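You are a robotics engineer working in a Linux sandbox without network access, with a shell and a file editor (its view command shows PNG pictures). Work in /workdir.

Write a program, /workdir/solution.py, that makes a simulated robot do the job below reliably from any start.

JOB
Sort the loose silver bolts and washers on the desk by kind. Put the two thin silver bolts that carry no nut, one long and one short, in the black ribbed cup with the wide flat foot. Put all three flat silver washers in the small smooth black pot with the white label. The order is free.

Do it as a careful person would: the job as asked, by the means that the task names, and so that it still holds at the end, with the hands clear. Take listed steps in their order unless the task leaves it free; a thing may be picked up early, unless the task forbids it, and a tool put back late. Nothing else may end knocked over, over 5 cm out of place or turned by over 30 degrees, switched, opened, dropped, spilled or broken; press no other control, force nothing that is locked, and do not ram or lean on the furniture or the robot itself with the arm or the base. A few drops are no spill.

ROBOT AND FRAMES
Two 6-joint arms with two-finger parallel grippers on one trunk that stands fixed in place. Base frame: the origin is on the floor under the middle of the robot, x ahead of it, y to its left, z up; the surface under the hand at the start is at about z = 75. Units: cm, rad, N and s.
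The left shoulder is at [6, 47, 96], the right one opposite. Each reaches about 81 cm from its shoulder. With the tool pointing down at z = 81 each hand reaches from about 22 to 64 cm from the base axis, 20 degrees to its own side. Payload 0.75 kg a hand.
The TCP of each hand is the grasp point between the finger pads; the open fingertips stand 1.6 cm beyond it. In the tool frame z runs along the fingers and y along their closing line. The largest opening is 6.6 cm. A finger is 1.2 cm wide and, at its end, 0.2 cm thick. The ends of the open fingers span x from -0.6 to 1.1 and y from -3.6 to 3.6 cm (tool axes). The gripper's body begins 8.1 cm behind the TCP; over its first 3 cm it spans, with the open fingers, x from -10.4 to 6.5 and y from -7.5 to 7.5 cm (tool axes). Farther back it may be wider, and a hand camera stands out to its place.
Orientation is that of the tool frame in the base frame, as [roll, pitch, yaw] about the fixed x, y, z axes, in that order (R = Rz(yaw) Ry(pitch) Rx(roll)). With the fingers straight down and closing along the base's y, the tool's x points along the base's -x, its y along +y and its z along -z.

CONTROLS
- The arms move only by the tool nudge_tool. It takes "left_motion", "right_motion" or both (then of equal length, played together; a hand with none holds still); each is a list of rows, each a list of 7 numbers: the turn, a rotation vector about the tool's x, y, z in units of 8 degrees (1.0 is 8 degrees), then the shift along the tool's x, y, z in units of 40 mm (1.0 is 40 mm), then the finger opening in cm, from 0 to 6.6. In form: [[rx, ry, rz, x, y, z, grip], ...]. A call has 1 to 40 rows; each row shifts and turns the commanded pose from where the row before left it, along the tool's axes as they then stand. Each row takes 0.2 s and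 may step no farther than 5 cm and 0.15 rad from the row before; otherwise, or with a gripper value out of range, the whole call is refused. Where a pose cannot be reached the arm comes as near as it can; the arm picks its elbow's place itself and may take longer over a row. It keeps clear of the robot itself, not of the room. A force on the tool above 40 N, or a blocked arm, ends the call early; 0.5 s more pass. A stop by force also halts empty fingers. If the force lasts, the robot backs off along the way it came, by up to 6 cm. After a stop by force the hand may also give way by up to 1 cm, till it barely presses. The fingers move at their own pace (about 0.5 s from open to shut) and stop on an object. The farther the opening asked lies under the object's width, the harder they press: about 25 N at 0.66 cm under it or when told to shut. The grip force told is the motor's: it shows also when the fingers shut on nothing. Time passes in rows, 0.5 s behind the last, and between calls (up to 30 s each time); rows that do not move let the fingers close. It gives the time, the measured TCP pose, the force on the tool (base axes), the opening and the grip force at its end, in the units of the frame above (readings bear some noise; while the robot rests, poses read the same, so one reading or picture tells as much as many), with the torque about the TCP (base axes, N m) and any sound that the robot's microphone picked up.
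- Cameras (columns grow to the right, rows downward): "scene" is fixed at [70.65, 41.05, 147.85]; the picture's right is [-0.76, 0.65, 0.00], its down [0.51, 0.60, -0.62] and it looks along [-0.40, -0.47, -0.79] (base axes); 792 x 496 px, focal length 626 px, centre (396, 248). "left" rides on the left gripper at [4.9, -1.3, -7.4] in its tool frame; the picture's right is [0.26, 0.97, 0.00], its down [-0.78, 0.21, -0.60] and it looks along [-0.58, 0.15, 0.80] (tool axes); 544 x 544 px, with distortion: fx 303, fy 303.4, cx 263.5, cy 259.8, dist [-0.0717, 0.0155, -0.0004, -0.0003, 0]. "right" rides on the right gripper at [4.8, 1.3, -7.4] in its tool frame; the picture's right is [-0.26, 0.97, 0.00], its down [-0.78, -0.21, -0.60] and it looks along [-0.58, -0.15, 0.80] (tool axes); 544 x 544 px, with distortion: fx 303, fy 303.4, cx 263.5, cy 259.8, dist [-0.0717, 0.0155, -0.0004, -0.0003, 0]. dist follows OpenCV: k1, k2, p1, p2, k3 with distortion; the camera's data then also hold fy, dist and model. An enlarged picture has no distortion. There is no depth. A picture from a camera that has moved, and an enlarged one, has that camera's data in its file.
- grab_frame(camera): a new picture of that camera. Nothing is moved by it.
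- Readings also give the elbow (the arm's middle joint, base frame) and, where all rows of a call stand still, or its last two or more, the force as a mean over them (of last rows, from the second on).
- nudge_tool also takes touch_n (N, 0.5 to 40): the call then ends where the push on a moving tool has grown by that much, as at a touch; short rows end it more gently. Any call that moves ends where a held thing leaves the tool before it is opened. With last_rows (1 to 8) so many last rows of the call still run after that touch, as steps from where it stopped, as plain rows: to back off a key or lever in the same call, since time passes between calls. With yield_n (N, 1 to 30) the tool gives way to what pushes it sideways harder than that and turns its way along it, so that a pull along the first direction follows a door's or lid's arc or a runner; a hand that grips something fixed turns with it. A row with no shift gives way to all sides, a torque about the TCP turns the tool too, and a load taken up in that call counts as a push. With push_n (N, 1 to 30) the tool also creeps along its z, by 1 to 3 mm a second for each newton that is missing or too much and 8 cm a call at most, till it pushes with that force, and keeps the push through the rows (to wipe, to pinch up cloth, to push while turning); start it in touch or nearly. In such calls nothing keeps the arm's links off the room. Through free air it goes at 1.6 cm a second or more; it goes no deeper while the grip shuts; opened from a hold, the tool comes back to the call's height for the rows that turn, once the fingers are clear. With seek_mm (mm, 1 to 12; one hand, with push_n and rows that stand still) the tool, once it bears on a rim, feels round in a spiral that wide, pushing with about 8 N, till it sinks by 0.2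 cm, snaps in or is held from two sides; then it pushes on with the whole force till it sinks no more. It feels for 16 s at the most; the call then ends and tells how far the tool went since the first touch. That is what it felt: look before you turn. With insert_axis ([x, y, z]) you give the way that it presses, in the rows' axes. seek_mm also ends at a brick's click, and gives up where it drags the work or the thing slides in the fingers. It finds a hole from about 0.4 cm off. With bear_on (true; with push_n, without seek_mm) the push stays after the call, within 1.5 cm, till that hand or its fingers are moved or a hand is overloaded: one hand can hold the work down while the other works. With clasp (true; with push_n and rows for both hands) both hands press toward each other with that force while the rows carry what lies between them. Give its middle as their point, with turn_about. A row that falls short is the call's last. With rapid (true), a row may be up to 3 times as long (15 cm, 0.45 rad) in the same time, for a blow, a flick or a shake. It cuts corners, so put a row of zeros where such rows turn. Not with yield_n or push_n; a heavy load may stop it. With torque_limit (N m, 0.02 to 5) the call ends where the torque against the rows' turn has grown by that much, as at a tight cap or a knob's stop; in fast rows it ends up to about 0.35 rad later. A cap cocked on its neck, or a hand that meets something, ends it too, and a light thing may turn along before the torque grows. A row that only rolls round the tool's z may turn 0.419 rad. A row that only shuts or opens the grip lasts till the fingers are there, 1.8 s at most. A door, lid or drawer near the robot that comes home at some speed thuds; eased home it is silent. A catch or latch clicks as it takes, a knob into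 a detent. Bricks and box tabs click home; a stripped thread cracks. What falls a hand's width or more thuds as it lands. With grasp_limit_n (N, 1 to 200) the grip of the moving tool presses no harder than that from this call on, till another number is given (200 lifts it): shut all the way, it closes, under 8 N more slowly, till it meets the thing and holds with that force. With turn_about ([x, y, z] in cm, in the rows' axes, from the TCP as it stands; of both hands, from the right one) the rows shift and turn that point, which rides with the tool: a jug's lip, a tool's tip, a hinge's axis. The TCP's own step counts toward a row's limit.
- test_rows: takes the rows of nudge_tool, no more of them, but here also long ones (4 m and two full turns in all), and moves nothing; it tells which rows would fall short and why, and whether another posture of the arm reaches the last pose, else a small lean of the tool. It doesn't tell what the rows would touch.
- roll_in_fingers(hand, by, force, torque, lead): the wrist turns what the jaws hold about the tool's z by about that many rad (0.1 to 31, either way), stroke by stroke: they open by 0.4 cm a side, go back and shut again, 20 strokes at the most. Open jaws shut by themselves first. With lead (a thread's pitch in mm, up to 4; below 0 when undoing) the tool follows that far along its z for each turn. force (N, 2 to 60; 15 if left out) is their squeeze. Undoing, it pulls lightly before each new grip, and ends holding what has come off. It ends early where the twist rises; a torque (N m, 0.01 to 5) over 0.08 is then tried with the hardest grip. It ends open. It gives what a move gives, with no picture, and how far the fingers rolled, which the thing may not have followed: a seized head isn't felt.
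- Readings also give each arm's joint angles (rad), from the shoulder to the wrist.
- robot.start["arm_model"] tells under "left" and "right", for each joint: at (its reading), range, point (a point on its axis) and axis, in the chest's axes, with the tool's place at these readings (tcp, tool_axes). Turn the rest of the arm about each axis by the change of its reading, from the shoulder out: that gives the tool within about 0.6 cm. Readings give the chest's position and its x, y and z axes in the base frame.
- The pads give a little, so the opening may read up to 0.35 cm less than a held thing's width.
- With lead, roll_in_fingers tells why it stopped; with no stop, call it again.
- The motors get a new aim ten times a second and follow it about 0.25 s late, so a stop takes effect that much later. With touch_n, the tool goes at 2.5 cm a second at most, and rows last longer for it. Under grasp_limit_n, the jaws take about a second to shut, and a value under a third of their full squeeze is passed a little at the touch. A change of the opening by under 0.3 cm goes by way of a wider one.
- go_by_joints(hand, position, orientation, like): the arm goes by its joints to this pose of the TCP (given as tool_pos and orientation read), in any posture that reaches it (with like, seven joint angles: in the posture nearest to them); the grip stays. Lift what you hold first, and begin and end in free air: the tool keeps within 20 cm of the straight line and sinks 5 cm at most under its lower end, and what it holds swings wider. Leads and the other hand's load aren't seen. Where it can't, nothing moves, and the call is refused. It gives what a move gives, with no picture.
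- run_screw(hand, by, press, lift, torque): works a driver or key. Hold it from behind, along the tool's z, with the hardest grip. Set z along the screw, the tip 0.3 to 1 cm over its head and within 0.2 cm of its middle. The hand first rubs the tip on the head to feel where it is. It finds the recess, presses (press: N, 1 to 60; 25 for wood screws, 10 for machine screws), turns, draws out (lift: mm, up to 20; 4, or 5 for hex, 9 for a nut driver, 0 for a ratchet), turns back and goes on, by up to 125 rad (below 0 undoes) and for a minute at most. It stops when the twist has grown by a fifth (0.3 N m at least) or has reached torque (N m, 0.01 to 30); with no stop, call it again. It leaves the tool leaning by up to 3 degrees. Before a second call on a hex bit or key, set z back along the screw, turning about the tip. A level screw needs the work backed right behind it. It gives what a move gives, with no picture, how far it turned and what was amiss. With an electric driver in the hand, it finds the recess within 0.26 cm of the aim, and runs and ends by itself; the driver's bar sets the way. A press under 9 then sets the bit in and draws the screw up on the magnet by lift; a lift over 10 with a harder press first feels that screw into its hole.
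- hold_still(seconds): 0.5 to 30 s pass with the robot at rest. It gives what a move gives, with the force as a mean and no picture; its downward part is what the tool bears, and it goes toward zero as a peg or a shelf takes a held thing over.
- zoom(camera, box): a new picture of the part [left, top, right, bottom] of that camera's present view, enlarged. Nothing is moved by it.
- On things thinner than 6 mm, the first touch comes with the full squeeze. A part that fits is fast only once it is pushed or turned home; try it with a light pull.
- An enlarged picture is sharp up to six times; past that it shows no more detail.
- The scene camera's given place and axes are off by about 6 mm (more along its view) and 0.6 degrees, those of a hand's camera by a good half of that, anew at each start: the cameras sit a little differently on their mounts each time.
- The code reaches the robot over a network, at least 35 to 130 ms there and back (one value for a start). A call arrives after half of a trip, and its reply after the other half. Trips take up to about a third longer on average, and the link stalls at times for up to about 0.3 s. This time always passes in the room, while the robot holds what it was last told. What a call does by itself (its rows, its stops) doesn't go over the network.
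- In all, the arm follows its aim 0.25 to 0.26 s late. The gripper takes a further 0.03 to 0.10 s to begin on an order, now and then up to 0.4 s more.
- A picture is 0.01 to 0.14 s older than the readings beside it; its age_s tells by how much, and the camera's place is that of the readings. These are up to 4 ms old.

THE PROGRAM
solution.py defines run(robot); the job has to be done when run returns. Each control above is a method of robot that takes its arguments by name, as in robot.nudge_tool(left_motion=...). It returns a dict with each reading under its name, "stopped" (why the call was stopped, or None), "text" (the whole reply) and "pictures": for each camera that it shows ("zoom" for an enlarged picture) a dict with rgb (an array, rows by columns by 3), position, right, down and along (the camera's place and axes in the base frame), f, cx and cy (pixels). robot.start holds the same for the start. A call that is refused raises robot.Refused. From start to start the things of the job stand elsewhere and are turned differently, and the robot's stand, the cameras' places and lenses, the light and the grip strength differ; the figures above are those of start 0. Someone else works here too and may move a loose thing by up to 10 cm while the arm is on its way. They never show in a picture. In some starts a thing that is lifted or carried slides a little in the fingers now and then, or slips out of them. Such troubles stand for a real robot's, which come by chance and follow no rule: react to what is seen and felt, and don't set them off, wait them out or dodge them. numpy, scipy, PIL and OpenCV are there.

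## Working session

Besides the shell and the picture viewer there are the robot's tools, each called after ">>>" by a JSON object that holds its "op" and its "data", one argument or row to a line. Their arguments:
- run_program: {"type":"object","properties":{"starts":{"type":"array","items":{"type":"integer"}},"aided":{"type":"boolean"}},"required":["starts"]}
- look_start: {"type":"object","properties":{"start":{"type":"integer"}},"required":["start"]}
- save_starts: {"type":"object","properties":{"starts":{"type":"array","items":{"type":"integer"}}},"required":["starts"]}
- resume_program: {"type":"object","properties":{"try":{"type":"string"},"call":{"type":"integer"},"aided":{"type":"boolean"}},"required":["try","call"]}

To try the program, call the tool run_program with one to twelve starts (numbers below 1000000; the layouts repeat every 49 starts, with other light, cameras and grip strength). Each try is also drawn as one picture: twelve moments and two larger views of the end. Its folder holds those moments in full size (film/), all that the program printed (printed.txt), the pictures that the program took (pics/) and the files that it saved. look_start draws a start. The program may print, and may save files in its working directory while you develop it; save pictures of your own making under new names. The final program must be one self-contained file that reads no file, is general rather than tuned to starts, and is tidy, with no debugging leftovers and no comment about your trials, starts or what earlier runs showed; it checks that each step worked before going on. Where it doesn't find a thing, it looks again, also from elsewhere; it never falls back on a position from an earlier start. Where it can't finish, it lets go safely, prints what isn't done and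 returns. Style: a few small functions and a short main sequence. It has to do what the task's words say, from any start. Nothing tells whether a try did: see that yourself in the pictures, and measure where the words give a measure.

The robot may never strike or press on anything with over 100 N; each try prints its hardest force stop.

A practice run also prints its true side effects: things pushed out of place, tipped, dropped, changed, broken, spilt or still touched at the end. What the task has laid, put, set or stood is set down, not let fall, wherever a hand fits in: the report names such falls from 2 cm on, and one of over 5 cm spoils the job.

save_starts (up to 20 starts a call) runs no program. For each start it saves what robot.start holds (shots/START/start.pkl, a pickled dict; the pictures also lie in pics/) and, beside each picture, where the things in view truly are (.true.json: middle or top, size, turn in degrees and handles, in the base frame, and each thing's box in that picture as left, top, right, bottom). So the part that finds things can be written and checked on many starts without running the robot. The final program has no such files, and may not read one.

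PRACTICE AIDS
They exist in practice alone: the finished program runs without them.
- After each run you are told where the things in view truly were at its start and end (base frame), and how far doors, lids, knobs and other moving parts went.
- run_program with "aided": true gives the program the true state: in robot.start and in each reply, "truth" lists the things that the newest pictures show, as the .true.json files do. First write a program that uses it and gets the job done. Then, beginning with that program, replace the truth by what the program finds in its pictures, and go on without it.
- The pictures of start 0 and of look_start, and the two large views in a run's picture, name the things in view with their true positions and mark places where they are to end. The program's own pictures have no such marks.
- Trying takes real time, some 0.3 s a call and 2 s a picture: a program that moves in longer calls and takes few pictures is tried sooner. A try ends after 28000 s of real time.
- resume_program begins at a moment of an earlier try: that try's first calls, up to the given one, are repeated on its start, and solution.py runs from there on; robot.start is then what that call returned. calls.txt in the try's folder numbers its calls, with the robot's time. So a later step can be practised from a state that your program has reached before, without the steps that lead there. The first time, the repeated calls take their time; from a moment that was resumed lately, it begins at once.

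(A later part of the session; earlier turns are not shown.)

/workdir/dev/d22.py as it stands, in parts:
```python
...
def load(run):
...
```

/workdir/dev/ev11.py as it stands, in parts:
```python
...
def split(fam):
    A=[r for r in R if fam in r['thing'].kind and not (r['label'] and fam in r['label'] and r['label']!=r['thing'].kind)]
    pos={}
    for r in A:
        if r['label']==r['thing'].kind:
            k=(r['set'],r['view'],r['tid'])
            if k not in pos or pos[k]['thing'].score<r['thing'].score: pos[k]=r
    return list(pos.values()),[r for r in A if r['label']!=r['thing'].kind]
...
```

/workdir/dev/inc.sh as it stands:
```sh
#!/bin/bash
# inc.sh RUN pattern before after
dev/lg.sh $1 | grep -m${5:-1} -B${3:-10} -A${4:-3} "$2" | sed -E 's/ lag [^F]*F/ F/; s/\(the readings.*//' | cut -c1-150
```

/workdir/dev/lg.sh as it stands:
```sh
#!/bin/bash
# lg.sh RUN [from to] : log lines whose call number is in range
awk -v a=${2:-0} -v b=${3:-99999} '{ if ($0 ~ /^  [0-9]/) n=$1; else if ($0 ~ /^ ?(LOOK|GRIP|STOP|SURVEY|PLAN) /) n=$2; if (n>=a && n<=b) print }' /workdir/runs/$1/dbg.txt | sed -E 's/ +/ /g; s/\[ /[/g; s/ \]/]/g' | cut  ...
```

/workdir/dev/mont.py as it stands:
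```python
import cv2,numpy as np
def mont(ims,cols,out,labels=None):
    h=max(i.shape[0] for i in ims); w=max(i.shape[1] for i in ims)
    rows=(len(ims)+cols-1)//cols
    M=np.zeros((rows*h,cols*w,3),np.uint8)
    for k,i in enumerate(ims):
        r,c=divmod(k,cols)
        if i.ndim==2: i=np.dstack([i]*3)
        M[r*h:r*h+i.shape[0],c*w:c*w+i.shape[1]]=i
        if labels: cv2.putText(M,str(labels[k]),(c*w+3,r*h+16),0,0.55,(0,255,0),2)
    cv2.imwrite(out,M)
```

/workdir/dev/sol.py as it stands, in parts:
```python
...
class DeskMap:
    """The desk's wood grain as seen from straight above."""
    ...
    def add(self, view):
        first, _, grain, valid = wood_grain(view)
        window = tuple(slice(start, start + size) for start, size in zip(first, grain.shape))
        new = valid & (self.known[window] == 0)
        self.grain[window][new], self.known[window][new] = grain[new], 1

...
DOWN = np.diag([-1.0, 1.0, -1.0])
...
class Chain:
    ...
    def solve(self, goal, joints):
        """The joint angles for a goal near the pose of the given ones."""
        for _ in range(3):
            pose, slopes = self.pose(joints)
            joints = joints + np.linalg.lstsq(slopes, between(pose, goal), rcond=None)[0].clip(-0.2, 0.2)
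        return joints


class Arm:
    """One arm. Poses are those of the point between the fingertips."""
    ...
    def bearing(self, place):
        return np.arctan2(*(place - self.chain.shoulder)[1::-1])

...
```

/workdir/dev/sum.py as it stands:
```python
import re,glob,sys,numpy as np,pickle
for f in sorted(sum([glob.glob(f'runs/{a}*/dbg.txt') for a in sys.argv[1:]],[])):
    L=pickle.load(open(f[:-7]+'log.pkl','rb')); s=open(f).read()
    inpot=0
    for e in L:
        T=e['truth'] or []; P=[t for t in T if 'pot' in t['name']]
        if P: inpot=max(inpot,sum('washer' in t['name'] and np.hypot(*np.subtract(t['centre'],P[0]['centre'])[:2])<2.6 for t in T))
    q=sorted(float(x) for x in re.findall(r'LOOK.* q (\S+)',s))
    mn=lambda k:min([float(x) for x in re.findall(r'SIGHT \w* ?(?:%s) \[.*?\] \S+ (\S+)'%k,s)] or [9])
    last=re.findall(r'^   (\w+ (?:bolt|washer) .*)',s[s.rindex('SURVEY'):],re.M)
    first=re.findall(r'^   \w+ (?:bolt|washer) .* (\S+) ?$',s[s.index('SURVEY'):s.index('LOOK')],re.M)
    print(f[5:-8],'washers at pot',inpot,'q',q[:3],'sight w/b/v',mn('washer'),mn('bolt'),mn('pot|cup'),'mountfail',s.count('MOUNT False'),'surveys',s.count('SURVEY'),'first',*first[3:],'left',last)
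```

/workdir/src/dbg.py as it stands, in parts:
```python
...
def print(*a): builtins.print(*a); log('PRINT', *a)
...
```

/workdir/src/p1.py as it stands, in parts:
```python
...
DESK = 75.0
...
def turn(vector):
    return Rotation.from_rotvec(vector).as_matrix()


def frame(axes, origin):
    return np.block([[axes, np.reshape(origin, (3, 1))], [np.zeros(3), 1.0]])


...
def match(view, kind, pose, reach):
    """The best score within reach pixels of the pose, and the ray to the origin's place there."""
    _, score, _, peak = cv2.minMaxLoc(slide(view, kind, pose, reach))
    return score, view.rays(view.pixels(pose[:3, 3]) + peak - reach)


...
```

>>> {"op": "run_program", "data": {
  "starts": [296,355,392,393,395,396,398,399,401,403,405,408],
  "aided": true
}}

```text
start 296: the program ran to its end; ended at 492 s after 227 calls; force stops 0; side effects: none; picture: runs/030_start296/film.png
truly, at the start (base frame, cm): long six-millimetre bolt middle [41.8, 11.2, 75.4], turned 10.0 degrees; ribbed end cap middle [49.1, 4.2, 76.2], turned 176.0 degrees; short six-millimetre bolt middle [22.5, 7.6, 75.4], turned -128.0 degrees; eight-millimetre washer middle [21.6, 2.5, 75.1], turned -142.0 degrees; small black pot middle [42.9, -19.1, 76.7], turned 109.0 degrees; six-millimetre washer middle [32.2, -1.0, 75.1], turned -102.0 degrees; six-millimetre washer middle [36.5, -11.8, 75.1], turned -96.0 degrees; yellow bolt middle [46.5, -29.0, 76.8], turned -78.0 degrees; yellow nut middle [46.5, -29.0, 76.4], turned -78.0 degrees; big silver bolt middle [50.0, -35.0, 77.1], turned -78.0 degrees; big silver nut middle [50.0, -35.0, 76.5], turned -78.0 degrees; medium spanner middle [58.0, -22.0, 75.4], turned -28.0 degrees; vented controller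 lid middle [50.9, 27.8, 78.4], turned -61.0 degrees; black controller box middle [51.6, 28.1, 76.6], turned -69.0 degrees; cross screwdriver middle [72.0, -20.0, 76.5], turned -90.0 degrees; green circuit board middle [58.0, -45.0, 76.0], turned -82.0 degrees
truly, at the end (base frame, cm): long six-millimetre bolt middle [48.3, 4.1, 75.8], turned -44.0 degrees; ribbed end cap middle [49.1, 4.2, 76.2], turned 176.0 degrees; short six-millimetre bolt middle [49.3, 4.2, 75.8], turned -51.0 degrees; eight-millimetre washer middle [42.8, -19.0, 75.8], turned -93.0 degrees; small black pot middle [42.9, -19.0, 76.7], turned 109.0 degrees; yellow bolt middle [46.5, -29.0, 76.8], turned -78.0 degrees; yellow nut middle [46.5, -29.0, 76.4], turned -78.0 degrees; vented controller lid middle [50.9, 27.8, 78.4], turned -61.0 degrees; big silver bolt middle [50.0, -35.0, 77.1], turned -78.0 degrees; big silver nut middle [50.0, -35.0, 76.5], turned -78.0 degrees
Looking again: the right arm stopped in row 13 (right hand): the held thing left the tool; the commanded pose is now the measured one
Looking again: the large washer is not where it was seen

start 355: the program ran to its end; ended at 452 s after 223 calls; force stops 0; side effects: none; picture: runs/030_start355/film.png
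truly, at the start (base frame, cm): long six-millimetre bolt middle [38.8, 16.0, 75.4], turned -7.0 degrees; ribbed end cap middle [61.4, 13.4, 76.2], turned -24.0 degrees; short six-millimetre bolt middle [23.3, 11.4, 75.4], turned -82.0 degrees; eight-millimetre washer middle [30.5, 6.8, 75.1], turned 43.0 degrees; small black pot middle [47.7, 3.0, 76.7], turned -134.0 degrees; six-millimetre washer middle [31.5, -10.3, 75.1], turned 144.0 degrees; six-millimetre washer middle [42.6, -16.6, 75.1], turned -122.0 degrees; yellow bolt middle [51.5, -19.0, 76.8], turned -78.0 degrees; yellow nut middle [51.5, -19.0, 76.4], turned -78.0 degrees; big silver bolt middle [55.0, -25.0, 77.1], turned -78.0 degrees; big silver nut middle [55.0, -25.0, 76.5], turned -78.0 degrees; medium spanner middle [63.0, -12.0, 75.4], turned -28.0 degrees; vented controller lid middle [55.9, 37.8, 78.4], turned -61.0 degrees; black controller box middle [56.6, 38.1, 76.6], turned -69.0 degrees
truly, at the end (base frame, cm): long six-millimetre bolt middle [61.4, 13.3, 75.8], turned -25.0 degrees; ribbed end cap middle [61.4, 13.4, 76.2], turned -24.0 degrees; short six-millimetre bolt middle [60.9, 12.8, 76.3], turned -62.0 degrees; eight-millimetre washer middle [48.1, 2.5, 75.6], turned 28.0 degrees; small black pot middle [47.7, 3.0, 76.7], turned -134.0 degrees; six-millimetre washer middle [48.6, 3.9, 75.5], turned -176.0 degrees; six-millimetre washer middle [48.2, 3.4, 75.9], turned -83.0 degrees; yellow bolt middle [51.5, -19.0, 76.8], turned -78.0 degrees
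truly, parts that move: touch pad slides from 0 (shut) to 1 (open) mm: -0 at the start, -0 to -0 on the way, -0 at the end
Looking again: the left arm stopped in row 7 (left hand): the held thing left the tool; the commanded pose is now the measured one

start 392: the program ran to its end; ended at 505 s after 247 calls; force stops 0; side effects: none; picture: runs/030_start392/film.png
truly, at the start (base frame, cm): long six-millimetre bolt middle [48.3, 20.4, 75.4], turned -21.0 degrees; ribbed end cap middle [55.7, 18.9, 76.2], turned 1.0 degrees; short six-millimetre bolt middle [45.1, 8.9, 75.4], turned -104.0 degrees; eight-millimetre washer middle [45.1, 1.3, 75.1], turned 113.0 degrees; small black pot middle [54.8, -7.6, 76.7], turned -94.0 degrees; six-millimetre washer middle [44.4, -4.2, 75.1], turned 124.0 degrees; six-millimetre washer middle [48.1, -22.2, 75.1], turned 108.0 degrees; yellow bolt middle [56.5, -24.0, 76.8], turned -78.0 degrees; yellow nut middle [56.5, -24.0, 76.4], turned -78.0 degrees; vented controller lid middle [60.9, 32.8, 78.4], turned -61.0 degrees; big silver bolt middle [60.0, -30.0, 77.1], turned -78.0 degrees; big silver nut middle [60.0, -30.0, 76.5], turned -78.0 degrees; black controller box middle [61.6, 33.1, 76.6], turned -69.0 degrees
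truly, at the end (base frame, cm): long six-millimetre bolt middle [55.5, 18.5, 75.8], turned -26.0 degrees; ribbed end cap middle [55.7, 18.9, 76.2], turned 1.0 degrees; short six-millimetre bolt middle [55.9, 19.3, 75.8], turned -29.0 degrees; eight-millimetre washer middle [54.8, -7.6, 75.8], turned 112.0 degrees; small black pot middle [54.8, -7.6, 76.7], turned -94.0 degrees
Looking again: the right arm stopped in row 1 (right hand): the held thing left the tool; the commanded pose is now the measured one
Not done: 1 of the parts for the pot not seen going in

start 393: the program ran to its end; ended at 376 s after 178 calls; force stops 0; side effects: none; picture: runs/030_start393/film.png
truly, at the start (base frame, cm): long six-millimetre bolt middle [40.7, 20.2, 75.4], turned -109.0 degrees; ribbed end cap middle [54.4, 9.3, 76.2], turned -42.0 degrees; short six-millimetre bolt middle [27.2, 15.2, 75.4], turned -123.0 degrees; eight-millimetre washer middle [31.4, 0.4, 75.1], turned -93.0 degrees; small black pot middle [60.4, -9.5, 76.7], turned 152.0 degrees; six-millimetre washer middle [26.7, -12.7, 75.1], turned 55.0 degrees; six-millimetre washer middle [46.2, -20.8, 75.1], turned -59.0 degrees; yellow bolt middle [51.5, -29.0, 76.8], turned -78.0 degrees; yellow nut middle [51.5, -29.0, 76.4], turned -78.0 degrees; vented controller lid middle [55.9, 27.8, 78.4], turned -61.0 degrees; black controller box middle [56.6, 28.1, 76.6], turned -69.0 degrees; big silver bolt middle [55.0, -35.0, 77.1], turned -78.0 degrees; big silver nut middle [55.0, -35.0, 76.5], turned -78.0 degrees; medium spanner middle [63.0, -22.0, 75.4], turned -28.0 degrees
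truly, at the end (base frame, cm): long six-millimetre bolt middle [54.1, 9.2, 75.8], turned -26.0 degrees; ribbed end cap middle [54.3, 9.5, 76.2], turned -43.0 degrees; short six-millimetre bolt middle [54.1, 8.8, 76.2], turned -59.0 degrees; eight-millimetre washer middle [60.5, -10.2, 75.8], turned -64.0 degrees; small black pot middle [59.9, -10.3, 76.7], turned 149.0 degrees
truly, parts that move: touch pad slides from 0 (shut) to 1 (open) mm: -0 at the start, -0 to -0 on the way, -0 at the end

start 395: the program ran to its end; ended at 387 s after 202 calls; force stops 0; side effects: none; picture: runs/030_start395/film.png
truly, at the start (base frame, cm): long six-millimetre bolt middle [35.3, 15.2, 75.4], turned -102.0 degrees; ribbed end cap middle [50.7, 11.6, 76.2], turned 138.0 degrees; short six-millimetre bolt middle [29.4, 13.3, 75.4], turned 67.0 degrees; eight-millimetre washer middle [24.1, 11.4, 75.1], turned -64.0 degrees; small black pot middle [58.9, -0.4, 76.7], turned 41.0 degrees; six-millimetre washer middle [23.8, -5.0, 75.1], turned -71.0 degrees; six-millimetre washer middle [45.6, -9.3, 75.1], turned 39.0 degrees; yellow bolt middle [51.5, -19.0, 76.8], turned -78.0 degrees; yellow nut middle [51.5, -19.0, 76.4], turned -78.0 degrees; big silver bolt middle [55.0, -25.0, 77.1], turned -78.0 degrees; big silver nut middle [55.0, -25.0, 76.5], turned -78.0 degrees; medium spanner middle [63.0, -12.0, 75.4], turned -28.0 degrees; vented controller lid middle [55.9, 37.8, 78.4], turned -61.0 degrees; black controller box middle [56.6, 38.1, 76.6], turned -69.0 degrees; green circuit board middle [63.0, -35.0, 76.0], turned -82.0 degrees
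truly, at the end (base frame, cm): long six-millimetre bolt middle [50.5, 11.6, 75.8], turned -41.0 degrees; ribbed end cap middle [50.7, 11.6, 76.2], turned 138.0 degrees; short six-millimetre bolt middle [51.9, 12.5, 75.8], turned 146.0 degrees; eight-millimetre washer middle [59.1, -0.5, 75.8], turned -154.0 degrees; small black pot middle [58.9, -0.4, 76.7], turned 42.0 degrees; six-millimetre washer middle [59.8, 0.1, 75.6], turned 175.0 degrees; yellow bolt middle [51.5, -19.0, 76.8], turned -78.0 degrees; yellow nut middle [51.5, -19.0, 76.4], turned -78.0 degrees

start 396: the program ran to its end; ended at 347 s after 169 calls; force stops 0; side effects: none; picture: runs/030_start396/film.png
truly, at the start (base frame, cm): long six-millimetre bolt middle [35.2, 27.3, 75.4], turned -157.0 degrees; ribbed end cap middle [57.1, 14.8, 76.2], turned -20.0 degrees; short six-millimetre bolt middle [27.6, 10.1, 75.4], turned 133.0 degrees; eight-millimetre washer middle [32.8, 4.1, 75.1], turned 57.0 degrees; small black pot middle [48.2, -17.6, 76.7], turned 153.0 degrees; six-millimetre washer middle [27.0, -11.8, 75.1], turned -15.0 degrees; six-millimetre washer middle [34.3, -19.3, 75.1], turned -154.0 degrees; yellow bolt middle [51.5, -24.0, 76.8], turned -78.0 degrees; yellow nut middle [51.5, -24.0, 76.4], turned -78.0 degrees; big silver bolt middle [55.0, -30.0, 77.1], turned -78.0 degrees; big silver nut middle [55.0, -30.0, 76.5], turned -78.0 degrees; medium spanner middle [63.0, -17.0, 75.4], turned -28.0 degrees
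truly, at the end (base frame, cm): long six-millimetre bolt middle [56.5, 14.2, 75.8], turned 89.0 degrees; ribbed end cap middle [57.1, 14.8, 76.2], turned -20.0 degrees; short six-millimetre bolt middle [57.9, 14.4, 75.8], turned 137.0 degrees; eight-millimetre washer middle [48.2, -17.6, 75.8], turned 20.0 degrees; small black pot middle [48.2, -17.6, 76.7], turned 153.0 degrees

start 398: the program ran to its end; ended at 519 s after 251 calls; force stops 0; side effects: none; picture: runs/030_start398/film.png
truly, at the start (base frame, cm): long six-millimetre bolt middle [40.2, 17.8, 75.4], turned 136.0 degrees; ribbed end cap middle [54.4, 15.0, 76.2], turned -85.0 degrees; short six-millimetre bolt middle [23.9, 6.3, 75.4], turned -48.0 degrees; eight-millimetre washer middle [24.3, -0.6, 75.1], turned -25.0 degrees; small black pot middle [56.2, -10.1, 76.7], turned -164.0 degrees; six-millimetre washer middle [34.9, -8.5, 75.1], turned 102.0 degrees; six-millimetre washer middle [42.2, -18.4, 75.1], turned -122.0 degrees; vented controller lid middle [55.9, 27.8, 78.4], turned -61.0 degrees; black controller box middle [56.6, 28.1, 76.6], turned -69.0 degrees; yellow bolt middle [51.5, -29.0, 76.8], turned -78.0 degrees; yellow nut middle [51.5, -29.0, 76.4], turned -78.0 degrees; big silver bolt middle [55.0, -35.0, 77.1], turned -78.0 degrees; big silver nut middle [55.0, -35.0, 76.5], turned -78.0 degrees; medium spanner middle [63.0, -22.0, 75.4], turned -28.0 degrees; short five-millimetre bolt middle [50.2, 49.2, 75.3], turned -50.0 degrees
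truly, at the end (base frame, cm): long six-millimetre bolt middle [54.6, 14.7, 76.4], turned 123.0 degrees; ribbed end cap middle [54.4, 15.0, 76.2], turned -85.0 degrees; short six-millimetre bolt middle [54.8, 15.0, 75.8], turned 7.0 degrees; eight-millimetre washer middle [56.6, -9.8, 75.8], turned 20.0 degrees; small black pot middle [56.2, -10.1, 76.7], turned -164.0 degrees
truly, parts that move: touch pad slides from 0 (shut) to 1 (open) mm: -0 at the start, -0 to -0 on the way, -0 at the end; controller power button slides from 0 (shut) to 2 (open) mm: -0 at the start, -0 to -0 on the way, -0 at the end
Looking again: what looked like a short bolt is something else

start 399: the program ran to its end; ended at 439 s after 209 calls; force stops 0; side effects: none; picture: runs/030_start399/film.png
truly, at the start (base frame, cm): long six-millimetre bolt middle [36.2, 17.8, 75.4], turned 55.0 degrees; ribbed end cap middle [49.0, 1.3, 76.2], turned 48.0 degrees; short six-millimetre bolt middle [32.9, 12.2, 75.4], turned 26.0 degrees; eight-millimetre washer middle [24.9, 1.2, 75.1], turned 160.0 degrees; small black pot middle [47.6, -17.1, 76.7], turned -25.0 degrees; six-millimetre washer middle [28.1, -19.0, 75.1], turned -113.0 degrees; six-millimetre washer middle [42.3, -24.2, 75.1], turned 128.0 degrees; yellow bolt middle [51.5, -29.0, 76.8], turned -78.0 degrees; yellow nut middle [51.5, -29.0, 76.4], turned -78.0 degrees; big silver bolt middle [55.0, -35.0, 77.1], turned -78.0 degrees; big silver nut middle [55.0, -35.0, 76.5], turned -78.0 degrees; medium spanner middle [63.0, -22.0, 75.4], turned -28.0 degrees
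truly, at the end (base frame, cm): long six-millimetre bolt middle [49.9, 1.6, 75.8], turned 131.0 degrees; ribbed end cap middle [49.1, 1.3, 76.2], turned 48.0 degrees; short six-millimetre bolt middle [48.7, 1.9, 75.8], turned -41.0 degrees; eight-millimetre washer middle [47.5, -17.1, 75.8], turned -159.0 degrees; small black pot middle [47.5, -17.0, 76.7], turned -25.0 degrees; six-millimetre washer middle [47.5, -17.1, 75.6], turned -73.0 degrees
Looking again: the right arm stopped in row 7 (right hand): the held thing left the tool; the commanded pose is now the measured one

start 401: the program ran to its end; ended at 548 s after 260 calls; force stops 0; side effects: none; picture: runs/030_start401/film.png
truly, at the start (base frame, cm): long six-millimetre bolt middle [35.7, 10.2, 75.4], turned -17.0 degrees; ribbed end cap middle [48.2, 16.5, 76.2], turned -108.0 degrees; short six-millimetre bolt middle [29.3, 3.6, 75.4], turned 60.0 degrees; eight-millimetre washer middle [26.5, -1.3, 75.1], turned -6.0 degrees; small black pot middle [59.2, -4.4, 76.7], turned -103.0 degrees; six-millimetre washer middle [23.8, -18.6, 75.1], turned 42.0 degrees; six-millimetre washer middle [37.5, -21.1, 75.1], turned -8.0 degrees; yellow bolt middle [51.5, -29.0, 76.8], turned -78.0 degrees; yellow nut middle [51.5, -29.0, 76.4], turned -78.0 degrees; vented controller lid middle [55.9, 27.8, 78.4], turned -61.0 degrees; big silver bolt middle [55.0, -35.0, 77.1], turned -78.0 degrees; big silver nut middle [55.0, -35.0, 76.5], turned -78.0 degrees; black controller box middle [56.6, 28.1, 76.6], turned -69.0 degrees; medium spanner middle [63.0, -22.0, 75.4], turned -28.0 degrees; green circuit board middle [63.0, -45.0, 76.0], turned -82.0 degrees
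truly, at the end (base frame, cm): long six-millimetre bolt middle [48.2, 16.4, 75.8], turned -35.0 degrees; ribbed end cap middle [48.2, 16.5, 76.2], turned -108.0 degrees; short six-millimetre bolt middle [48.9, 17.2, 75.8], turned 152.0 degrees; small black pot middle [59.0, -4.8, 76.7], turned -104.0 degrees; six-millimetre washer middle [59.7, -4.1, 75.8], turned 174.0 degrees; six-millimetre washer middle [59.5, -4.3, 75.7], turned 171.0 degrees; yellow bolt middle [51.5, -29.0, 76.8], turned -78.0 degrees; yellow nut middle [51.5, -29.0, 76.4], turned -78.0 degrees
truly, parts that move: touch pad slides from 0 (shut) to 1 (open) mm: -0 at the start, -0 to -0 on the way, -0 at the end
Looking again: the right arm stopped in row 13 (right hand): the held thing left the tool; the commanded pose is now the measured one
Looking again: the right arm stopped in row 9 (right hand): the held thing left the tool; the commanded pose is now the measured one

start 403: the program ran to its end; ended at 338 s after 178 calls; force stops 0; side effects: none; picture: runs/030_start403/film.png
truly, at the start (base frame, cm): long six-millimetre bolt middle [45.3, 16.4, 75.4], turned 111.0 degrees; ribbed end cap middle [53.0, 1.8, 76.2], turned -131.0 degrees; short six-millimetre bolt middle [40.2, 4.2, 75.4], turned 97.0 degrees; eight-millimetre washer middle [35.5, -2.0, 75.1], turned -4.0 degrees; small black pot middle [58.3, -14.2, 76.7], turned -90.0 degrees; six-millimetre washer middle [29.5, -10.4, 75.1], turned -154.0 degrees; six-millimetre washer middle [43.5, -25.1, 75.1], turned -179.0 degrees; vented controller lid middle [55.9, 22.8, 78.4], turned -61.0 degrees; black controller box middle [56.6, 23.1, 76.6], turned -69.0 degrees; yellow bolt middle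 [51.5, -34.0, 76.8], turned -78.0 degrees; yellow nut middle [51.5, -34.0, 76.4], turned -78.0 degrees
truly, at the end (base frame, cm): long six-millimetre bolt middle [53.2, 2.7, 75.8], turned -176.0 degrees; ribbed end cap middle [53.0, 1.8, 76.2], turned -131.0 degrees; short six-millimetre bolt middle [52.9, 1.6, 75.8], turned -179.0 degrees; eight-millimetre washer middle [58.9, -13.9, 75.7], turned 27.0 degrees; small black pot middle [58.3, -14.2, 76.7], turned -90.0 degrees; six-millimetre washer middle [58.8, -13.8, 75.8], turned -135.0 degrees
truly, parts that move: touch pad slides from 0 (shut) to 1 (open) mm: -0 at the start, -0 to -0 on the way, -0 at the end

start 405: the program ran to its end; ended at 336 s after 164 calls; force stops 0; side effects: none; picture: runs/030_start405/film.png
truly, at the start (base frame, cm): long six-millimetre bolt middle [36.9, 15.2, 75.4], turned -94.0 degrees; ribbed end cap middle [48.2, 16.9, 76.2], turned 10.0 degrees; short six-millimetre bolt middle [30.1, 1.5, 75.4], turned 116.0 degrees; eight-millimetre washer middle [31.3, -10.1, 75.1], turned -132.0 degrees; small black pot middle [50.6, -9.9, 76.7], turned 124.0 degrees; six-millimetre washer middle [28.5, -12.1, 75.1], turned 104.0 degrees; six-millimetre washer middle [38.3, -25.4, 75.1], turned 175.0 degrees; yellow bolt middle [51.5, -29.0, 76.8], turned -78.0 degrees; yellow nut middle [51.5, -29.0, 76.4], turned -78.0 degrees; vented controller lid middle [55.9, 27.8, 78.4], turned -61.0 degrees; big silver bolt middle [55.0, -35.0, 77.1], turned -78.0 degrees; black controller box middle [56.6, 28.1, 76.6], turned -69.0 degrees; big silver nut middle [55.0, -35.0, 76.5], turned -78.0 degrees; medium spanner middle [63.0, -22.0, 75.4],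 turned -28.0 degrees
truly, at the end (base frame, cm): long six-millimetre bolt middle [48.9, 16.5, 75.8], turned -32.0 degrees; ribbed end cap middle [48.2, 16.9, 76.2], turned 10.0 degrees; short six-millimetre bolt middle [47.5, 16.3, 75.8], turned 147.0 degrees; eight-millimetre washer middle [50.9, -9.7, 75.7], turned -97.0 degrees; small black pot middle [50.6, -9.9, 76.7], turned 124.0 degrees; six-millimetre washer middle [50.5, -9.6, 75.8], turned 145.0 degrees

start 408: the program ran to its end; ended at 1049 s after 462 calls; force stops 1, the hardest at 40 N; side effects: black pot tipped; black pot was pushed out of place; picture: runs/030_start408/film.png
truly, at the start (base frame, cm): long six-millimetre bolt middle [39.2, 21.0, 75.4], turned 138.0 degrees; ribbed end cap middle [58.1, 4.4, 76.2], turned -10.0 degrees; short six-millimetre bolt middle [25.0, 7.4, 75.4], turned 125.0 degrees; eight-millimetre washer middle [31.2, -0.1, 75.1], turned -167.0 degrees; small black pot middle [54.2, -8.1, 76.7], turned -174.0 degrees; six-millimetre washer middle [24.2, -11.5, 75.1], turned -73.0 degrees; six-millimetre washer middle [42.0, -17.8, 75.1], turned 15.0 degrees; vented controller lid middle [55.9, 27.8, 78.4], turned -61.0 degrees; black controller box middle [56.6, 28.1, 76.6], turned -69.0 degrees; yellow bolt middle [51.5, -29.0, 76.8], turned -78.0 degrees; yellow nut middle [51.5, -29.0, 76.4], turned -78.0 degrees; big silver bolt middle [55.0, -35.0, 77.1], turned -78.0 degrees; big silver nut middle [55.0, -35.0, 76.5], turned -78.0 degrees; medium spanner middle [63.0, -22.0, 75.4], turned -28.0 degrees
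truly, at the end (base frame, cm): long six-millimetre bolt middle [58.8, 4.1, 75.8], turned 163.0 degrees; ribbed end cap middle [58.1, 4.4, 76.2], turned -10.0 degrees; short six-millimetre bolt middle [58.5, 4.9, 76.1], turned 63.0 degrees; eight-millimetre washer middle [53.7, -7.6, 75.7], turned -99.0 degrees; small black pot middle [54.6, -8.0, 77.6], turned -123.0 degrees; six-millimetre washer middle [34.5, 1.8, 75.1], turned -12.0 degrees; six-millimetre washer middle [55.5, -8.6, 76.2], turned 65.0 degrees; vented controller lid middle [55.9, 27.8, 78.4], turned -61.0 degrees; black controller box middle [56.6, 28.1, 76.6], turned -69.0 degrees
truly, parts that move: controller power button slides from 0 (shut) to 2 (open) mm: -0 at the start, -0 to -0 on the way, -0 at the end; touch pad slides from 0 (shut) to 1 (open) mm: -0 at the start, -0 to -0 on the way, -0 at the end
Looking again: the right arm stopped in row 13 (right hand): the held thing left the tool; the commanded pose is now the measured one
Looking again: the left hand fell short
Looking again: the small washer is not in the fingers
Looking again: the left hand fell short
Looking again: the left arm stopped in row 3 (left hand): the force on the tool passed its limit at 40 N (the readings are from after the stop); the commanded pose is now the measured one
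Looking again: row 1 steps farther than a row can; nothing moved
Looking again: row 1 steps farther than a row can; nothing moved
Looking again: row 1 steps farther than a row can; nothing moved
Looking again: row 1 steps farther than a row can; nothing moved
Looking again: row 1 steps farther than a row can; nothing moved
Looking again: row 1 steps farther than a row can; nothing moved
Looking again: row 1 steps farther than a row can; nothing moved
Looking again: row 1 steps farther than a row can; nothing moved
Looking again: row 1 steps farther than a row can; nothing moved
Looking again: row 1 steps farther than a row can; nothing moved
Looking again: row 1 steps farther than a row can; nothing moved
Looking again: row 1 steps farther than a row can; nothing moved
Looking again: row 1 steps farther than a row can; nothing moved
Looking again: row 1 steps farther than a row can; nothing moved
Not done: 1 of the parts for the pot not seen going in
```

```bash
cd /workdir && python3 dev/sum.py 030; dev/inc.sh 030_start408 "fell short" 32 14 1
```

```text
030_start296 washers at pot 3 q [0.61, 0.64, 0.64] sight w/b/v 0.49 0.5 0.58 mountfail 0 surveys 4 first 0.73 0.60 left []
030_start355 washers at pot 3 q [0.68, 0.7, 0.71] sight w/b/v 0.57 0.55 0.6 mountfail 0 surveys 3 first 0.77 0.49 left []
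030_start392 washers at pot 3 q [0.74, 0.75, 0.77] sight w/b/v 0.78 0.53 0.68 mountfail 0 surveys 4 first 0.80 0.55 left []
030_start393 washers at pot 3 q [0.63, 0.64, 0.68] sight w/b/v 0.6 0.51 0.63 mountfail 0 surveys 2 first 0.76 0.69 left []
030_start395 washers at pot 3 q [0.72, 0.75, 0.84] sight w/b/v 0.66 0.52 0.57 mountfail 0 surveys 2 first 0.69 0.69 left []
030_start396 washers at pot 3 q [0.57, 0.59, 0.6] sight w/b/v 0.43 0.52 0.53 mountfail 0 surveys 2 first 0.87 0.67 left []
030_start398 washers at pot 3 q [0.6, 0.64, 0.65] sight w/b/v 0.52 0.38 0.58 mountfail 0 surveys 4 first 0.53 0.41 left ['short bolt [ 57.67 -20.23  75.  ] -40 0.40']
030_start399 washers at pot 3 q [0.74, 0.76, 0.77] sight w/b/v 0.74 0.54 0.64 mountfail 0 surveys 3 first 0.76 0.75 left []
030_start401 washers at pot 3 q [0.69, 0.7, 0.71] sight w/b/v 0.54 0.52 0.59 mountfail 0 surveys 4 first 0.63 0.57 left []
030_start403 washers at pot 3 q [0.76, 0.79, 0.8] sight w/b/v 0.54 0.54 0.59 mountfail 0 surveys 2 first 0.77 0.72 left []
030_start405 washers at pot 3 q [0.72, 0.73, 0.73] sight w/b/v 0.67 0.51 0.58 mountfail 0 surveys 2 first 0.82 0.63 left []
030_start408 washers at pot 2 q [0.59, 0.61, 0.62] sight w/b/v 0.62 0.6 0.57 mountfail 0 surveys 9 first 0.77 0.73 left ['small washer [35.    1.46 75.  ] 0 0.90 ']
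 227 r goal [36. -16. 89.] lean 0 err [0.02 0.11 0.23] [0.2 -0.1 0.8] F [12.3, 14.5, -1.0] w 6.51
 LOOK 228 right q 0.69 A 0 0.69 bias [-0.37 -1.54 2.74] [0.68 0.23 -0.15] tip [36.1 -15.83 89.32]
 229 r goal [36. -26. 89.] lean 0 err [-0.01 0.25 0.28] [0.7 -0.4 0.8] F [10.6, 8.5, -2.1] w 6.51
 LOOK 230 right q 0.69 A 0 0.69 bias [-0.77 -1.55 3.06] [0.75 0.08 -0.23] tip [36.06 -25.89 89.25]
 231 r goal [51. -6. 89.] lean 16 err [-0.18 -0.22 -0.36] [-0.8 0.8 0.5] F [-20.5, -18.4, -4.2] w 6.51
 LOOK 232 right q 0.70 A 0 0.7 0.7 bias [-0.95 -1.81 2.6] [0.35 0.36 -0.05] tip [50.42 -5.95 88.87]
 233 r goal [51. -16. 89.] lean 1 err [-0.23 0.24 -0.27] [0.3 0.8 0.8] F [-8.6, -5.1, -0.3] w 6.51
 LOOK 234 right q 0.73 A 0 0.73 bias [-0.98 -1.58 2.49] [0.5 0.27 -0.28] tip [50.92 -15.85 88.56]
 235 r goal [51. -26. 89.] lean 0 err [-0.1 0.39 0.1] [1. 0.3 0.8] F [21.1, 9.4, -0.2] w 6.51
 LOOK 236 right q 0.75 A 0 0.75 bias [-1.22 -1.25 2.55] [0.58 0.26 -0.25] tip [50.97 -25.61 89.18]
 237 r goal [17.58 -19.74 101.75] lean 1 err [-0.29 -0.12 0.22] [0.2 -0.9 0.8] F [3.0, 4.8, -3.6] w 6.51
SURVEY 244 
 cup [58.34 4.24 75.] 0 0.81 
 pot [54.49 -8.01 75.] 0 0.70 
 thin post [51.99 -28.81 75.] 0 0.88 
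 thick post [55.35 -34.64 75.] 0 0.77 
 spanner ring [56.86 -18.19 75.] 0 0.68 
 small washer [51.07 -7.3 75.] 0 0.65
 GRIP 245 3.0 w 2.96 f 0.0 tip [17.43 19.39 102.63]
 PLAN 246 left [0. 0.]
 247 l goal [51.23 -7.48 82.5] lean 38 err [-0.01 -0.01 0.13] [0.1 -0.3 -0.3] F [-18.6, 22.1, 1.2] w 2.96
 LOOK 248 left q 0.89 A 0 0.89 0.89 bias [2.45 -4.49 -4.3] [-0.37 -0.97 0.03] tip [50.41 -7.8 82.84]
 SIGHT small washer [51.01 -7.31 75.] 0 0.71 moved [-0.06 -0.01 0.]
 PLAN 249 left [0. 0.]
 250 l goal [51.17 -7.5 77.32] lean 41 err [0.16 -0.22 1.07] [-0.3 -1.1 -0.6] F [-16.3, 18.0, 10.0] w 2.96
 251 l goal [51.17 -7.5 77.32] lean 41 err [0.22 -0.38 1.13] [-0.8 -1.1 -0.5] F [-16.9, 17.0, 12.2] w 2.96
 252 l goal [51.17 -7.5 77.32] lean 41 err [0.31 -0.37 1.17] [-1.3 -0.8 -0.1] F [-6.4, 8.3, 12.6] w 2.96
 253 l goal [51.17 -7.5 77.32] lean 41 err [0.27 -0.37 1.15] [-1.1 -1. -0.] F [-0.3, -2.7, 15.0] w 2.96
 254 l goal [51.17 -7.5 77.32] lean 41 err [0.2 -0.31 1.] [-0.8 -0.7 -0.] F [-12.1, 11.5, 19.0] w 2.96
 255 l goal [51.17 -7.5 77.32] lean 41 err [0.07 -0.18 0.79] [-0.2 -0.2 0.] F [-17.3, 18.1, 23.3] w 2.92
 256 l goal [51.17 -7.5 77.32] lean 41 err [0.12 -0.52 0.87] [-1. -0.8 -0.3] F [-9.4, 5.9, 23.6] w 2.92
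 257 l goal [51.17 -7.5 77.32] lean 41 err [-0.31 0.33 -1.89] [1.1 0.9 0.1] F [9.9, -14.5, 11.5] w 2.96
PRINT Looking again: the left hand fell short
 258 l goal [50.86 -7.17 82.5] lean 39 err [-0.14 0.52 -1.51] [1.5 1.2 0.6] F [5.8, -8.3, -7.3] w 2.96
 259 l goal [16.63 19.03 102.03] lean 5 err [-0.26 0.66 -0.24] [0.4 0.1 0.2] F [6.4, -12.4, 3.6] w 2.96
SURVEY 266 
 cup [58.34 4.24 75.] 0 0.81 
 thick post [55.63 -34.59 75.] 0 0.80 
 thin post [52.02 -28.82 75.] 0 0.80 
 spanner ring [56.49 -18.5 75.] 0 0.67
 GRIP 267 6.5 w 6.47 f 0.1 tip [16.14 19.95 101.9]
 268 l goal [21. 6. 89.] lean 0 err [-0.17 0.88 -1.36] [2.5 0.8 0.8] F [-8.0, 14.0, 0.7] w 6.47
 LOOK 269 left q 0.87 A 0 0.87 0.87 bias [0.09 -2.95 -5.28] [0.71 -0.95 -0.37] tip [21.92 6.91 87.15]
 270 l goal [21. 16. 89.] lean 0 err [-0.14 0.72 -0.17] [0.5 0.5 0.3] F [6.9, -13.4, -0.2] w 6.47
 LOOK 271 left q 0.88 A 0 0.88 bias [0.35 -3.07 -5.47] [0.91 -0.96 -0.35] tip [21.06 16.71 88.76]
 272 l goal [21. 26. 89.] lean 0 err [-0.43 0.56 0.04] [0.2 0.3 0.2] F [8.4, -10.4, -1.2] w 6.47
 LOOK 273 left q 0.88 A 0 0.88 bias [0.85 -2.82 -5.46] [1.07 -0.97 -0.27] tip [20.73 26.55 89.03]
```

View /workdir/runs/030_start408/film.png

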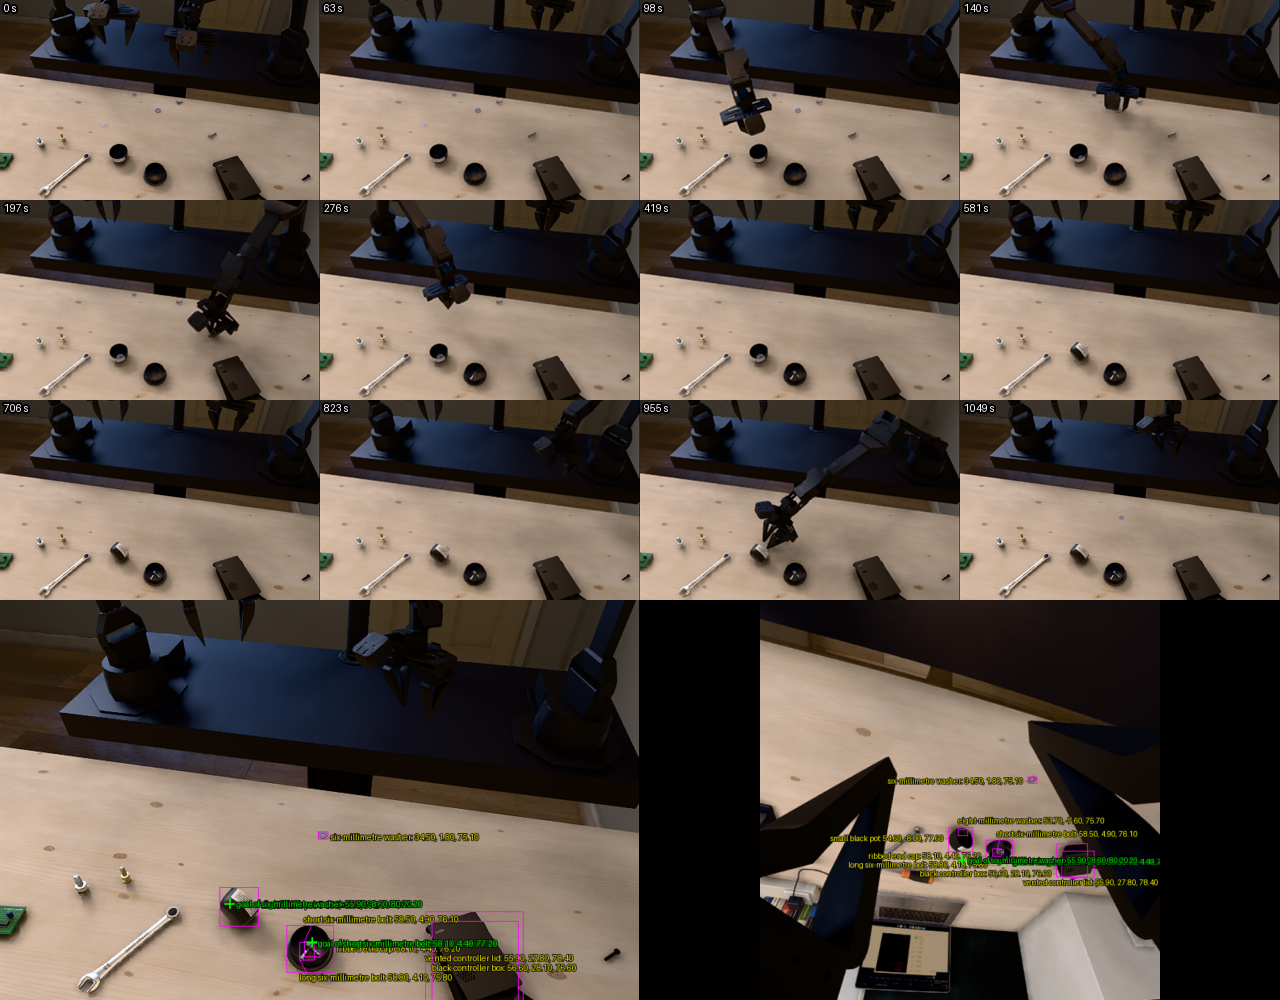

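```bash
cd /workdir && dev/lg.sh 030_start408 | grep -m1 -B32 -A2 "steps farther" | cut -c1-175
```

```text
 421 l goal [34.16 -0.19 75.72] lean 40 err [-0.23 0.49 -0.11] [2. 0.4 -0.2] lag ^0 ^15 v-1 ^1842 ^16 v-1841 F [-6.3, 8.8, 10.5] w 1.66
TEXT ["left hand out of reach, approached as far as the arm can: row 1 (row 1: the arm can't take that pose from this posture; short by 0.3 cm and 0.017 rad)"]
 422 l goal [34.16 -0.19 75.72] lean 40 err [-0.21 0.45 -0.08] [1.9 0.4 -0.2] lag v-5 ^20 ^9 v-365 v-36 ^364 F [-4.5, 5.2, 5.3] w 1.66
 423 l goal [34.16 -0.19 75.72] lean 40 err [-0.05 0.45 -0.05] [1.8 -0.1 -0.1] lag v-5 ^23 ^11 v-369 v-49 ^370 F [-5.5, 6.9, 8.2] w 1.66
TEXT ["left hand out of reach, approached as far as the arm can: row 4 (row 4: the arm can't take that pose from this posture; short by 0.6 cm and 0.035 rad)"]
 424 l goal [34.16 -0.19 75.72] lean 40 err [0.14 0.41 0.05] [1.6 -0.6 -0.] lag v-5 ^28 ^12 v-846 v-65 ^848 F [-2.0, 4.8, 5.4] w 1.66
TEXT ["left hand out of reach, approached as far as the arm can: row 1 (row 1: the arm can't take that pose from this posture; short by 0.8 cm and 0.052 rad)"]
 425 l goal [34.16 -0.19 75.72] lean 40 err [0.14 0.41 0.05] [1.6 -0.6 -0.] lag v-6 ^32 ^13 v-1087 v-78 ^1102 F [-1.7, 3.6, 5.2] w 1.66
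TEXT ["left hand out of reach, approached as far as the arm can: row 1 (row 1: the arm can't take that pose from this posture; short by 1.3 cm and 0.07 rad)"]
 426 l goal [34.16 -0.19 75.72] lean 40 err [0.16 0.44 -0.04] [1.6 -0.7 -0.] lag v-6 ^35 ^14 v-1078 v-76 ^1093 F [-1.0, 2.9, 4.0] w 1.66
TEXT ["left hand out of reach, approached as far as the arm can: row 1 (row 1: the arm can't take that pose from this posture; short by 1.3 cm and 0.07 rad)"]
 427 l goal [34.16 -0.19 75.72] lean 40 err [0.45 0.49 0.05] [1.4 -1.3 0.2] lag v-4 ^38 ^14 v-1087 v-64 ^1105 F [2.5, 0.0, 0.4] w 1.66
 428 l goal [34.16 -0.19 75.72] lean 40 err [0.53 0.98 -0.3] [2.6 -1.1 0.8] lag v-1 ^39 ^15 v-2057 v-61 ^2074 F [-4.4, 8.0, 10.0] w 1.66
PRINT Looking again: the left hand fell short
 GRIP 429 3.0 w 2.96 f 0.0 tip [34.93 0.88 75.46]
 GRIP 430 2.61 w 2.55 f 0.1 tip [34.74 0.74 75.46]
TEXT ["left hand out of reach, approached as far as the arm can: row 1 (row 1: the arm can't take that pose from this posture; short by 1.9 cm and 0.105 rad)"]
 431 l goal [34.22 1.52 76.64] lean 38 err [0.72 -0.67 -1.22] [0.4 -0.6 0.6] lag v-5 v-77 ^61 ^222 v-33 v-223 F [0.6, 0.8, 3.1] w 2.55
STOP 432 stopped in row 3 (left hand): the force on the tool passed its limit at 40 N (the readings are from after the stop); the commanded pose is now the measured one
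PRINT Looking again: the left arm stopped in row 3 (left hand): the force on the tool passed its limit at 40 N (the readings are from after the stop); the commanded pose is no
 433 l goal [35.18 0.32 82.5] lean 39 err [-0.24 1.44 -0.99] [2.7 0.8 1.5] lag v0 v-23 v-21 ^5 v-14 v-13 F [-1.5, 2.9, -8.7] w 2.55
 434 l goal [16.63 18.83 101.89] lean 4 err [0.49 1.69 0.29] [2.7 -4. 2.7] lag ^-20 v-1 v-16 ^37 v-10 ^-24 F [3.6, -3.3, -5.6] w 2.55
SURVEY 441 
 cup [58.34 4.24 75.] 0 0.80 
 small washer [35. 1.46 75.] 0 0.90 
 thick post [55.63 -34.59 75.] 0 0.80 
 thin post [52.02 -28.82 75.] 0 0.79 
 spanner ring [56.49 -18.5 75.] 0 0.67
 GRIP 442 6.5 w 6.47 f 0.0 tip [17.03 20.56 102.58]
TEXT ['left hand out of reach, approached as far as the arm can: row 11 (row 11: joint 4 at its end (1 is at the shoulder); short by 1.9 cm and 0.087 rad)']
 443 l goal [21. 6. 89.] lean 0 err [-1.29 8.64 5.75] [4.1 -8.7 21.6] lag v-31 ^330 v-206 ^124 ^115 v-419 F [-3.0, 13.8, -3.1] w 6.47
 LOOK 444 left q 0.87 A 0 0.87 0.86 bias [2. -2.77 -4.83] [0.69 -0.46 -0.45] tip [20.77 15.36 94.49]
PRINT Looking again: row 1 steps farther than a row can; nothing moved
PRINT Looking again: row 1 steps farther than a row can; nothing moved
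PRINT Looking again: row 1 steps farther than a row can; nothing moved
```

```bash
cd /workdir && cat > dev/st.py <<'E'
import glob,re,numpy as np,collections
E=collections.defaultdict(list)
for f in sorted(glob.glob('runs/02[1-9]*/dbg.txt')+glob.glob('runs/030*/dbg.txt')):
    if '408' in f: continue
    last=None;k=0
    for l in open(f):
        m=re.match(r'\s+(-?\d+) [lr] goal (\[.*?\]) lean \d+ err \[(.*?)\]',l)
        if not m: last=None; continue
        k=k+1 if m[2]==last else 0; last=m[2]
        e=np.array(m[3].split(),float); E[k].append((np.linalg.norm(e),e[2],f[5:-8],m[1]))
for k in sorted(E):
    a=np.array([x[:2] for x in E[k]]); print(k,len(a),'norm',np.percentile(a[:,0],[50,90,99,100]).round(2),'z',np.percentile(a[:,1],[50,90,99,100]).round(2),[ (x[2],x[3],x[1]) for x in sorted(E[k],key=lambda x:-x[1])[:2]])
E
python3 dev/st.py | sed 's/np.float64//g'; cat > dev/slips.py <<'E'
import glob,re,numpy as np
n=0;runs=0;D=[]
for f in sorted(glob.glob('runs/01[5-9]*/dbg.txt')+glob.glob('runs/02[0-13-9]*/dbg.txt')+glob.glob('runs/030*/dbg.txt')):
    runs+=1
    t=open(f).read(); n+=t.count('PRINT Looking again: the right arm stopped')+t.count('PRINT Looking again: the left arm stopped')
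    seen=set()
    for blk in re.findall(r'SURVEY.*\n((?:   .*\n)+)',t):
        T=[(m[0],np.array(m[1].split(),float),float(m[2])) for m in re.findall(r'   (.*?) \[(.*?)\] -?\d+ (\S+)',blk)]
        for k,p,s in T:
            if ('washer' in k or 'bolt' in k) and s>0.5:
                for k2,p2,_ in T:
                    d=np.linalg.norm(p-p2)
                    if k2 in('pot','cup') and d<6.5 and (k,k2) not in seen: seen.add((k,k2)); print(f[5:-8],k,k2,p2[:2],round(d,1),int(np.degrees(np.arctan2(*(p-p2)[1::-1]))))
print(runs,n)
E
python3 dev/slips.py
```

```text
0 5944 norm [0.28 0.56 0.87 1.67] z [0.08 0.48 0.66 1.58] [('023_start17', '133', (1.58)), ('023_start17', '132', (1.53))]
1 533 norm [0.2  0.43 0.86 1.61] z [-0.08  0.14  0.62  1.56] [('023_start17', '134', (1.56)), ('021_start204', '38', (1.21))]
2 151 norm [0.26 0.47 0.72 0.74] z [-0.15  0.18  0.47  0.62] [('021_start17', '254', (0.62)), ('023_start17', '135', (0.52))]
3 70 norm [0.21 0.51 0.77 0.77] z [-0.1   0.27  0.54  0.61] [('021_start17', '255', (0.61)), ('026_start263', '126', (0.51))]
4 30 norm [0.21 0.38 0.58 0.61] z [-0.    0.24  0.41  0.42] [('021_start0', '80', (0.42)), ('021_start17', '256', (0.4))]
5 11 norm [0.29 0.56 0.6  0.6 ] z [0.02 0.28 0.5  0.52] [('025_start246', '44', (0.52)), ('021_start17', '179', (0.28))]
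6 1 norm [0.15 0.15 0.15 0.15] z [0.12 0.12 0.12 0.12] [('030_start395', '45', (0.12))]
016_start57 short bolt cup [57.78 32.33] 5.2 -53
018_start3 small washer pot [58.07  0.35] 6.1 -176
021_start210 small washer pot [ 53.69 -16.12] 6.3 136
023_start17 small washer pot [47.42 -4.09] 4.4 -168
030_start408 small washer pot [54.49 -8.01] 3.5 168
71 29
```

```bash
cd /workdir && cat dev/ev1.py | head -20; ls shots | head -30 | tr '\n' ' '; cat > dev/wr.py <<'E'
from ev1 import *
class R: start=pickle.load(open('shots/0/start.pkl','rb'))
arm=Arm(R,'right',DeskMap())
print(R.start['arm_model']['right']['range'])
def ik(pose):
    j=arm.joints
    for _ in range(12): j=arm.chain.solve(pose,j)
    return j
for p in ([34,0],[40,0],[34,-6],[45,-8],[51,-7],[44,-19],[30,-20]):
    place=np.array([*p,DESK]); b=arm.bearing(place)
    print(p,' '.join('%d:%.2f'%(l,ik(frame(turn([0,0,b])@turn([0,-np.radians(l),0])@DOWN,place))[5]) for l in (0,10,20,25,30,35,40,45)))
E
python3 dev/wr.py; grep -h -B1 -A3 PICKED runs/02[1367]*/dbg.txt runs/030*/dbg.txt | grep -B1 PICKED | grep -o "lean [0-9]*" | awk '{print int($2/5)*5}' | sort -n | uniq -c
```

```text
import sys,pickle,glob,time
from sol import *
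from mont import mont
np.set_printoptions(precision=2,suppress=True,linewidth=200)
KEY={'long six':'long bolt','short six':'short bolt','eight-millimetre washer':'large washer','six-millimetre washer':'small washer','pot':'pot','yellow bolt':'thin post','big silver bolt':'thick post','cap':'cup'}
def key(n): return next((v for k,v in KEY.items() if k in n),None)
PARTS=list(KINDS)[:4]
def nms(f,r=1.5):
    out=[]
    for t in sorted(f,key=lambda t:-t.score):
        if all(np.linalg.norm(t.place-o.place)>r for o in out): out.append(t)
    return out
def draw(v,t,n=150,half=None):
    K=KINDS[t.kind];P=frame(turn([0,0,t.yaw]),t.place)
    A=v.pixels(transform(P,np.vstack(K.pieces))); c=(A.min(0)+A.max(0))/2; h=half or (A.max(0)-A.min(0)).max()*0.75
    s=n/2/h
    im=cv2.warpAffine(v.rgb[...,::-1].astype(np.uint8),np.c_[np.eye(2)*s,n/2-s*c],(n,n),flags=cv2.INTER_CUBIC)
    for p in K.pieces: cv2.polylines(im,[cv2.convexHull(np.int32(((v.pixels(transform(P,p))-c)*s+n/2)*16))],True,(0,0,255),1,shift=4)
    return im
if __name__=='__main__':
0 1 10 11 12 13 14 147 148 149 15 150 151 152 153 154 155 156 157 158 159 16 160 161 162 163 164 165 166 17 [[-3.05433, 3.05433], [-1.81514, 1.22173], [0.0, 0.0], [0.03491, 3.10669], [-3.05433, 3.05433], [-1.8326, 2.19911], [-3.05433, 3.05433]]
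[34, 0] 0:1.15 10:0.84 20:0.54 25:0.39 30:0.24 35:0.09 40:-0.06 45:-0.21
[40, 0] 0:1.31 10:0.95 20:0.63 25:0.48 30:0.33 35:0.18 40:0.03 45:-0.12
[34, -6] 0:0.98 10:0.69 20:0.41 25:0.26 30:0.12 35:-0.03 40:-0.18 45:-0.34
[45, -8] 0:1.17 10:0.85 20:0.55 25:0.40 30:0.25 35:0.10 40:-0.05 45:-0.20
[51, -7] 0:1.57 10:1.04 20:0.71 25:0.55 30:0.39 35:0.24 40:0.09 45:-0.06
[44, -19] 0:0.91 10:0.63 20:0.35 25:0.21 30:0.06 35:-0.09 40:-0.24 45:-0.40
[30, -20] 0:0.65 10:0.39 20:0.11 25:-0.03 30:-0.19 35:-0.35 40:-0.52 45:-0.69
    237 0
     15 5
      2 15
      3 20
      1 40
      1 45
```

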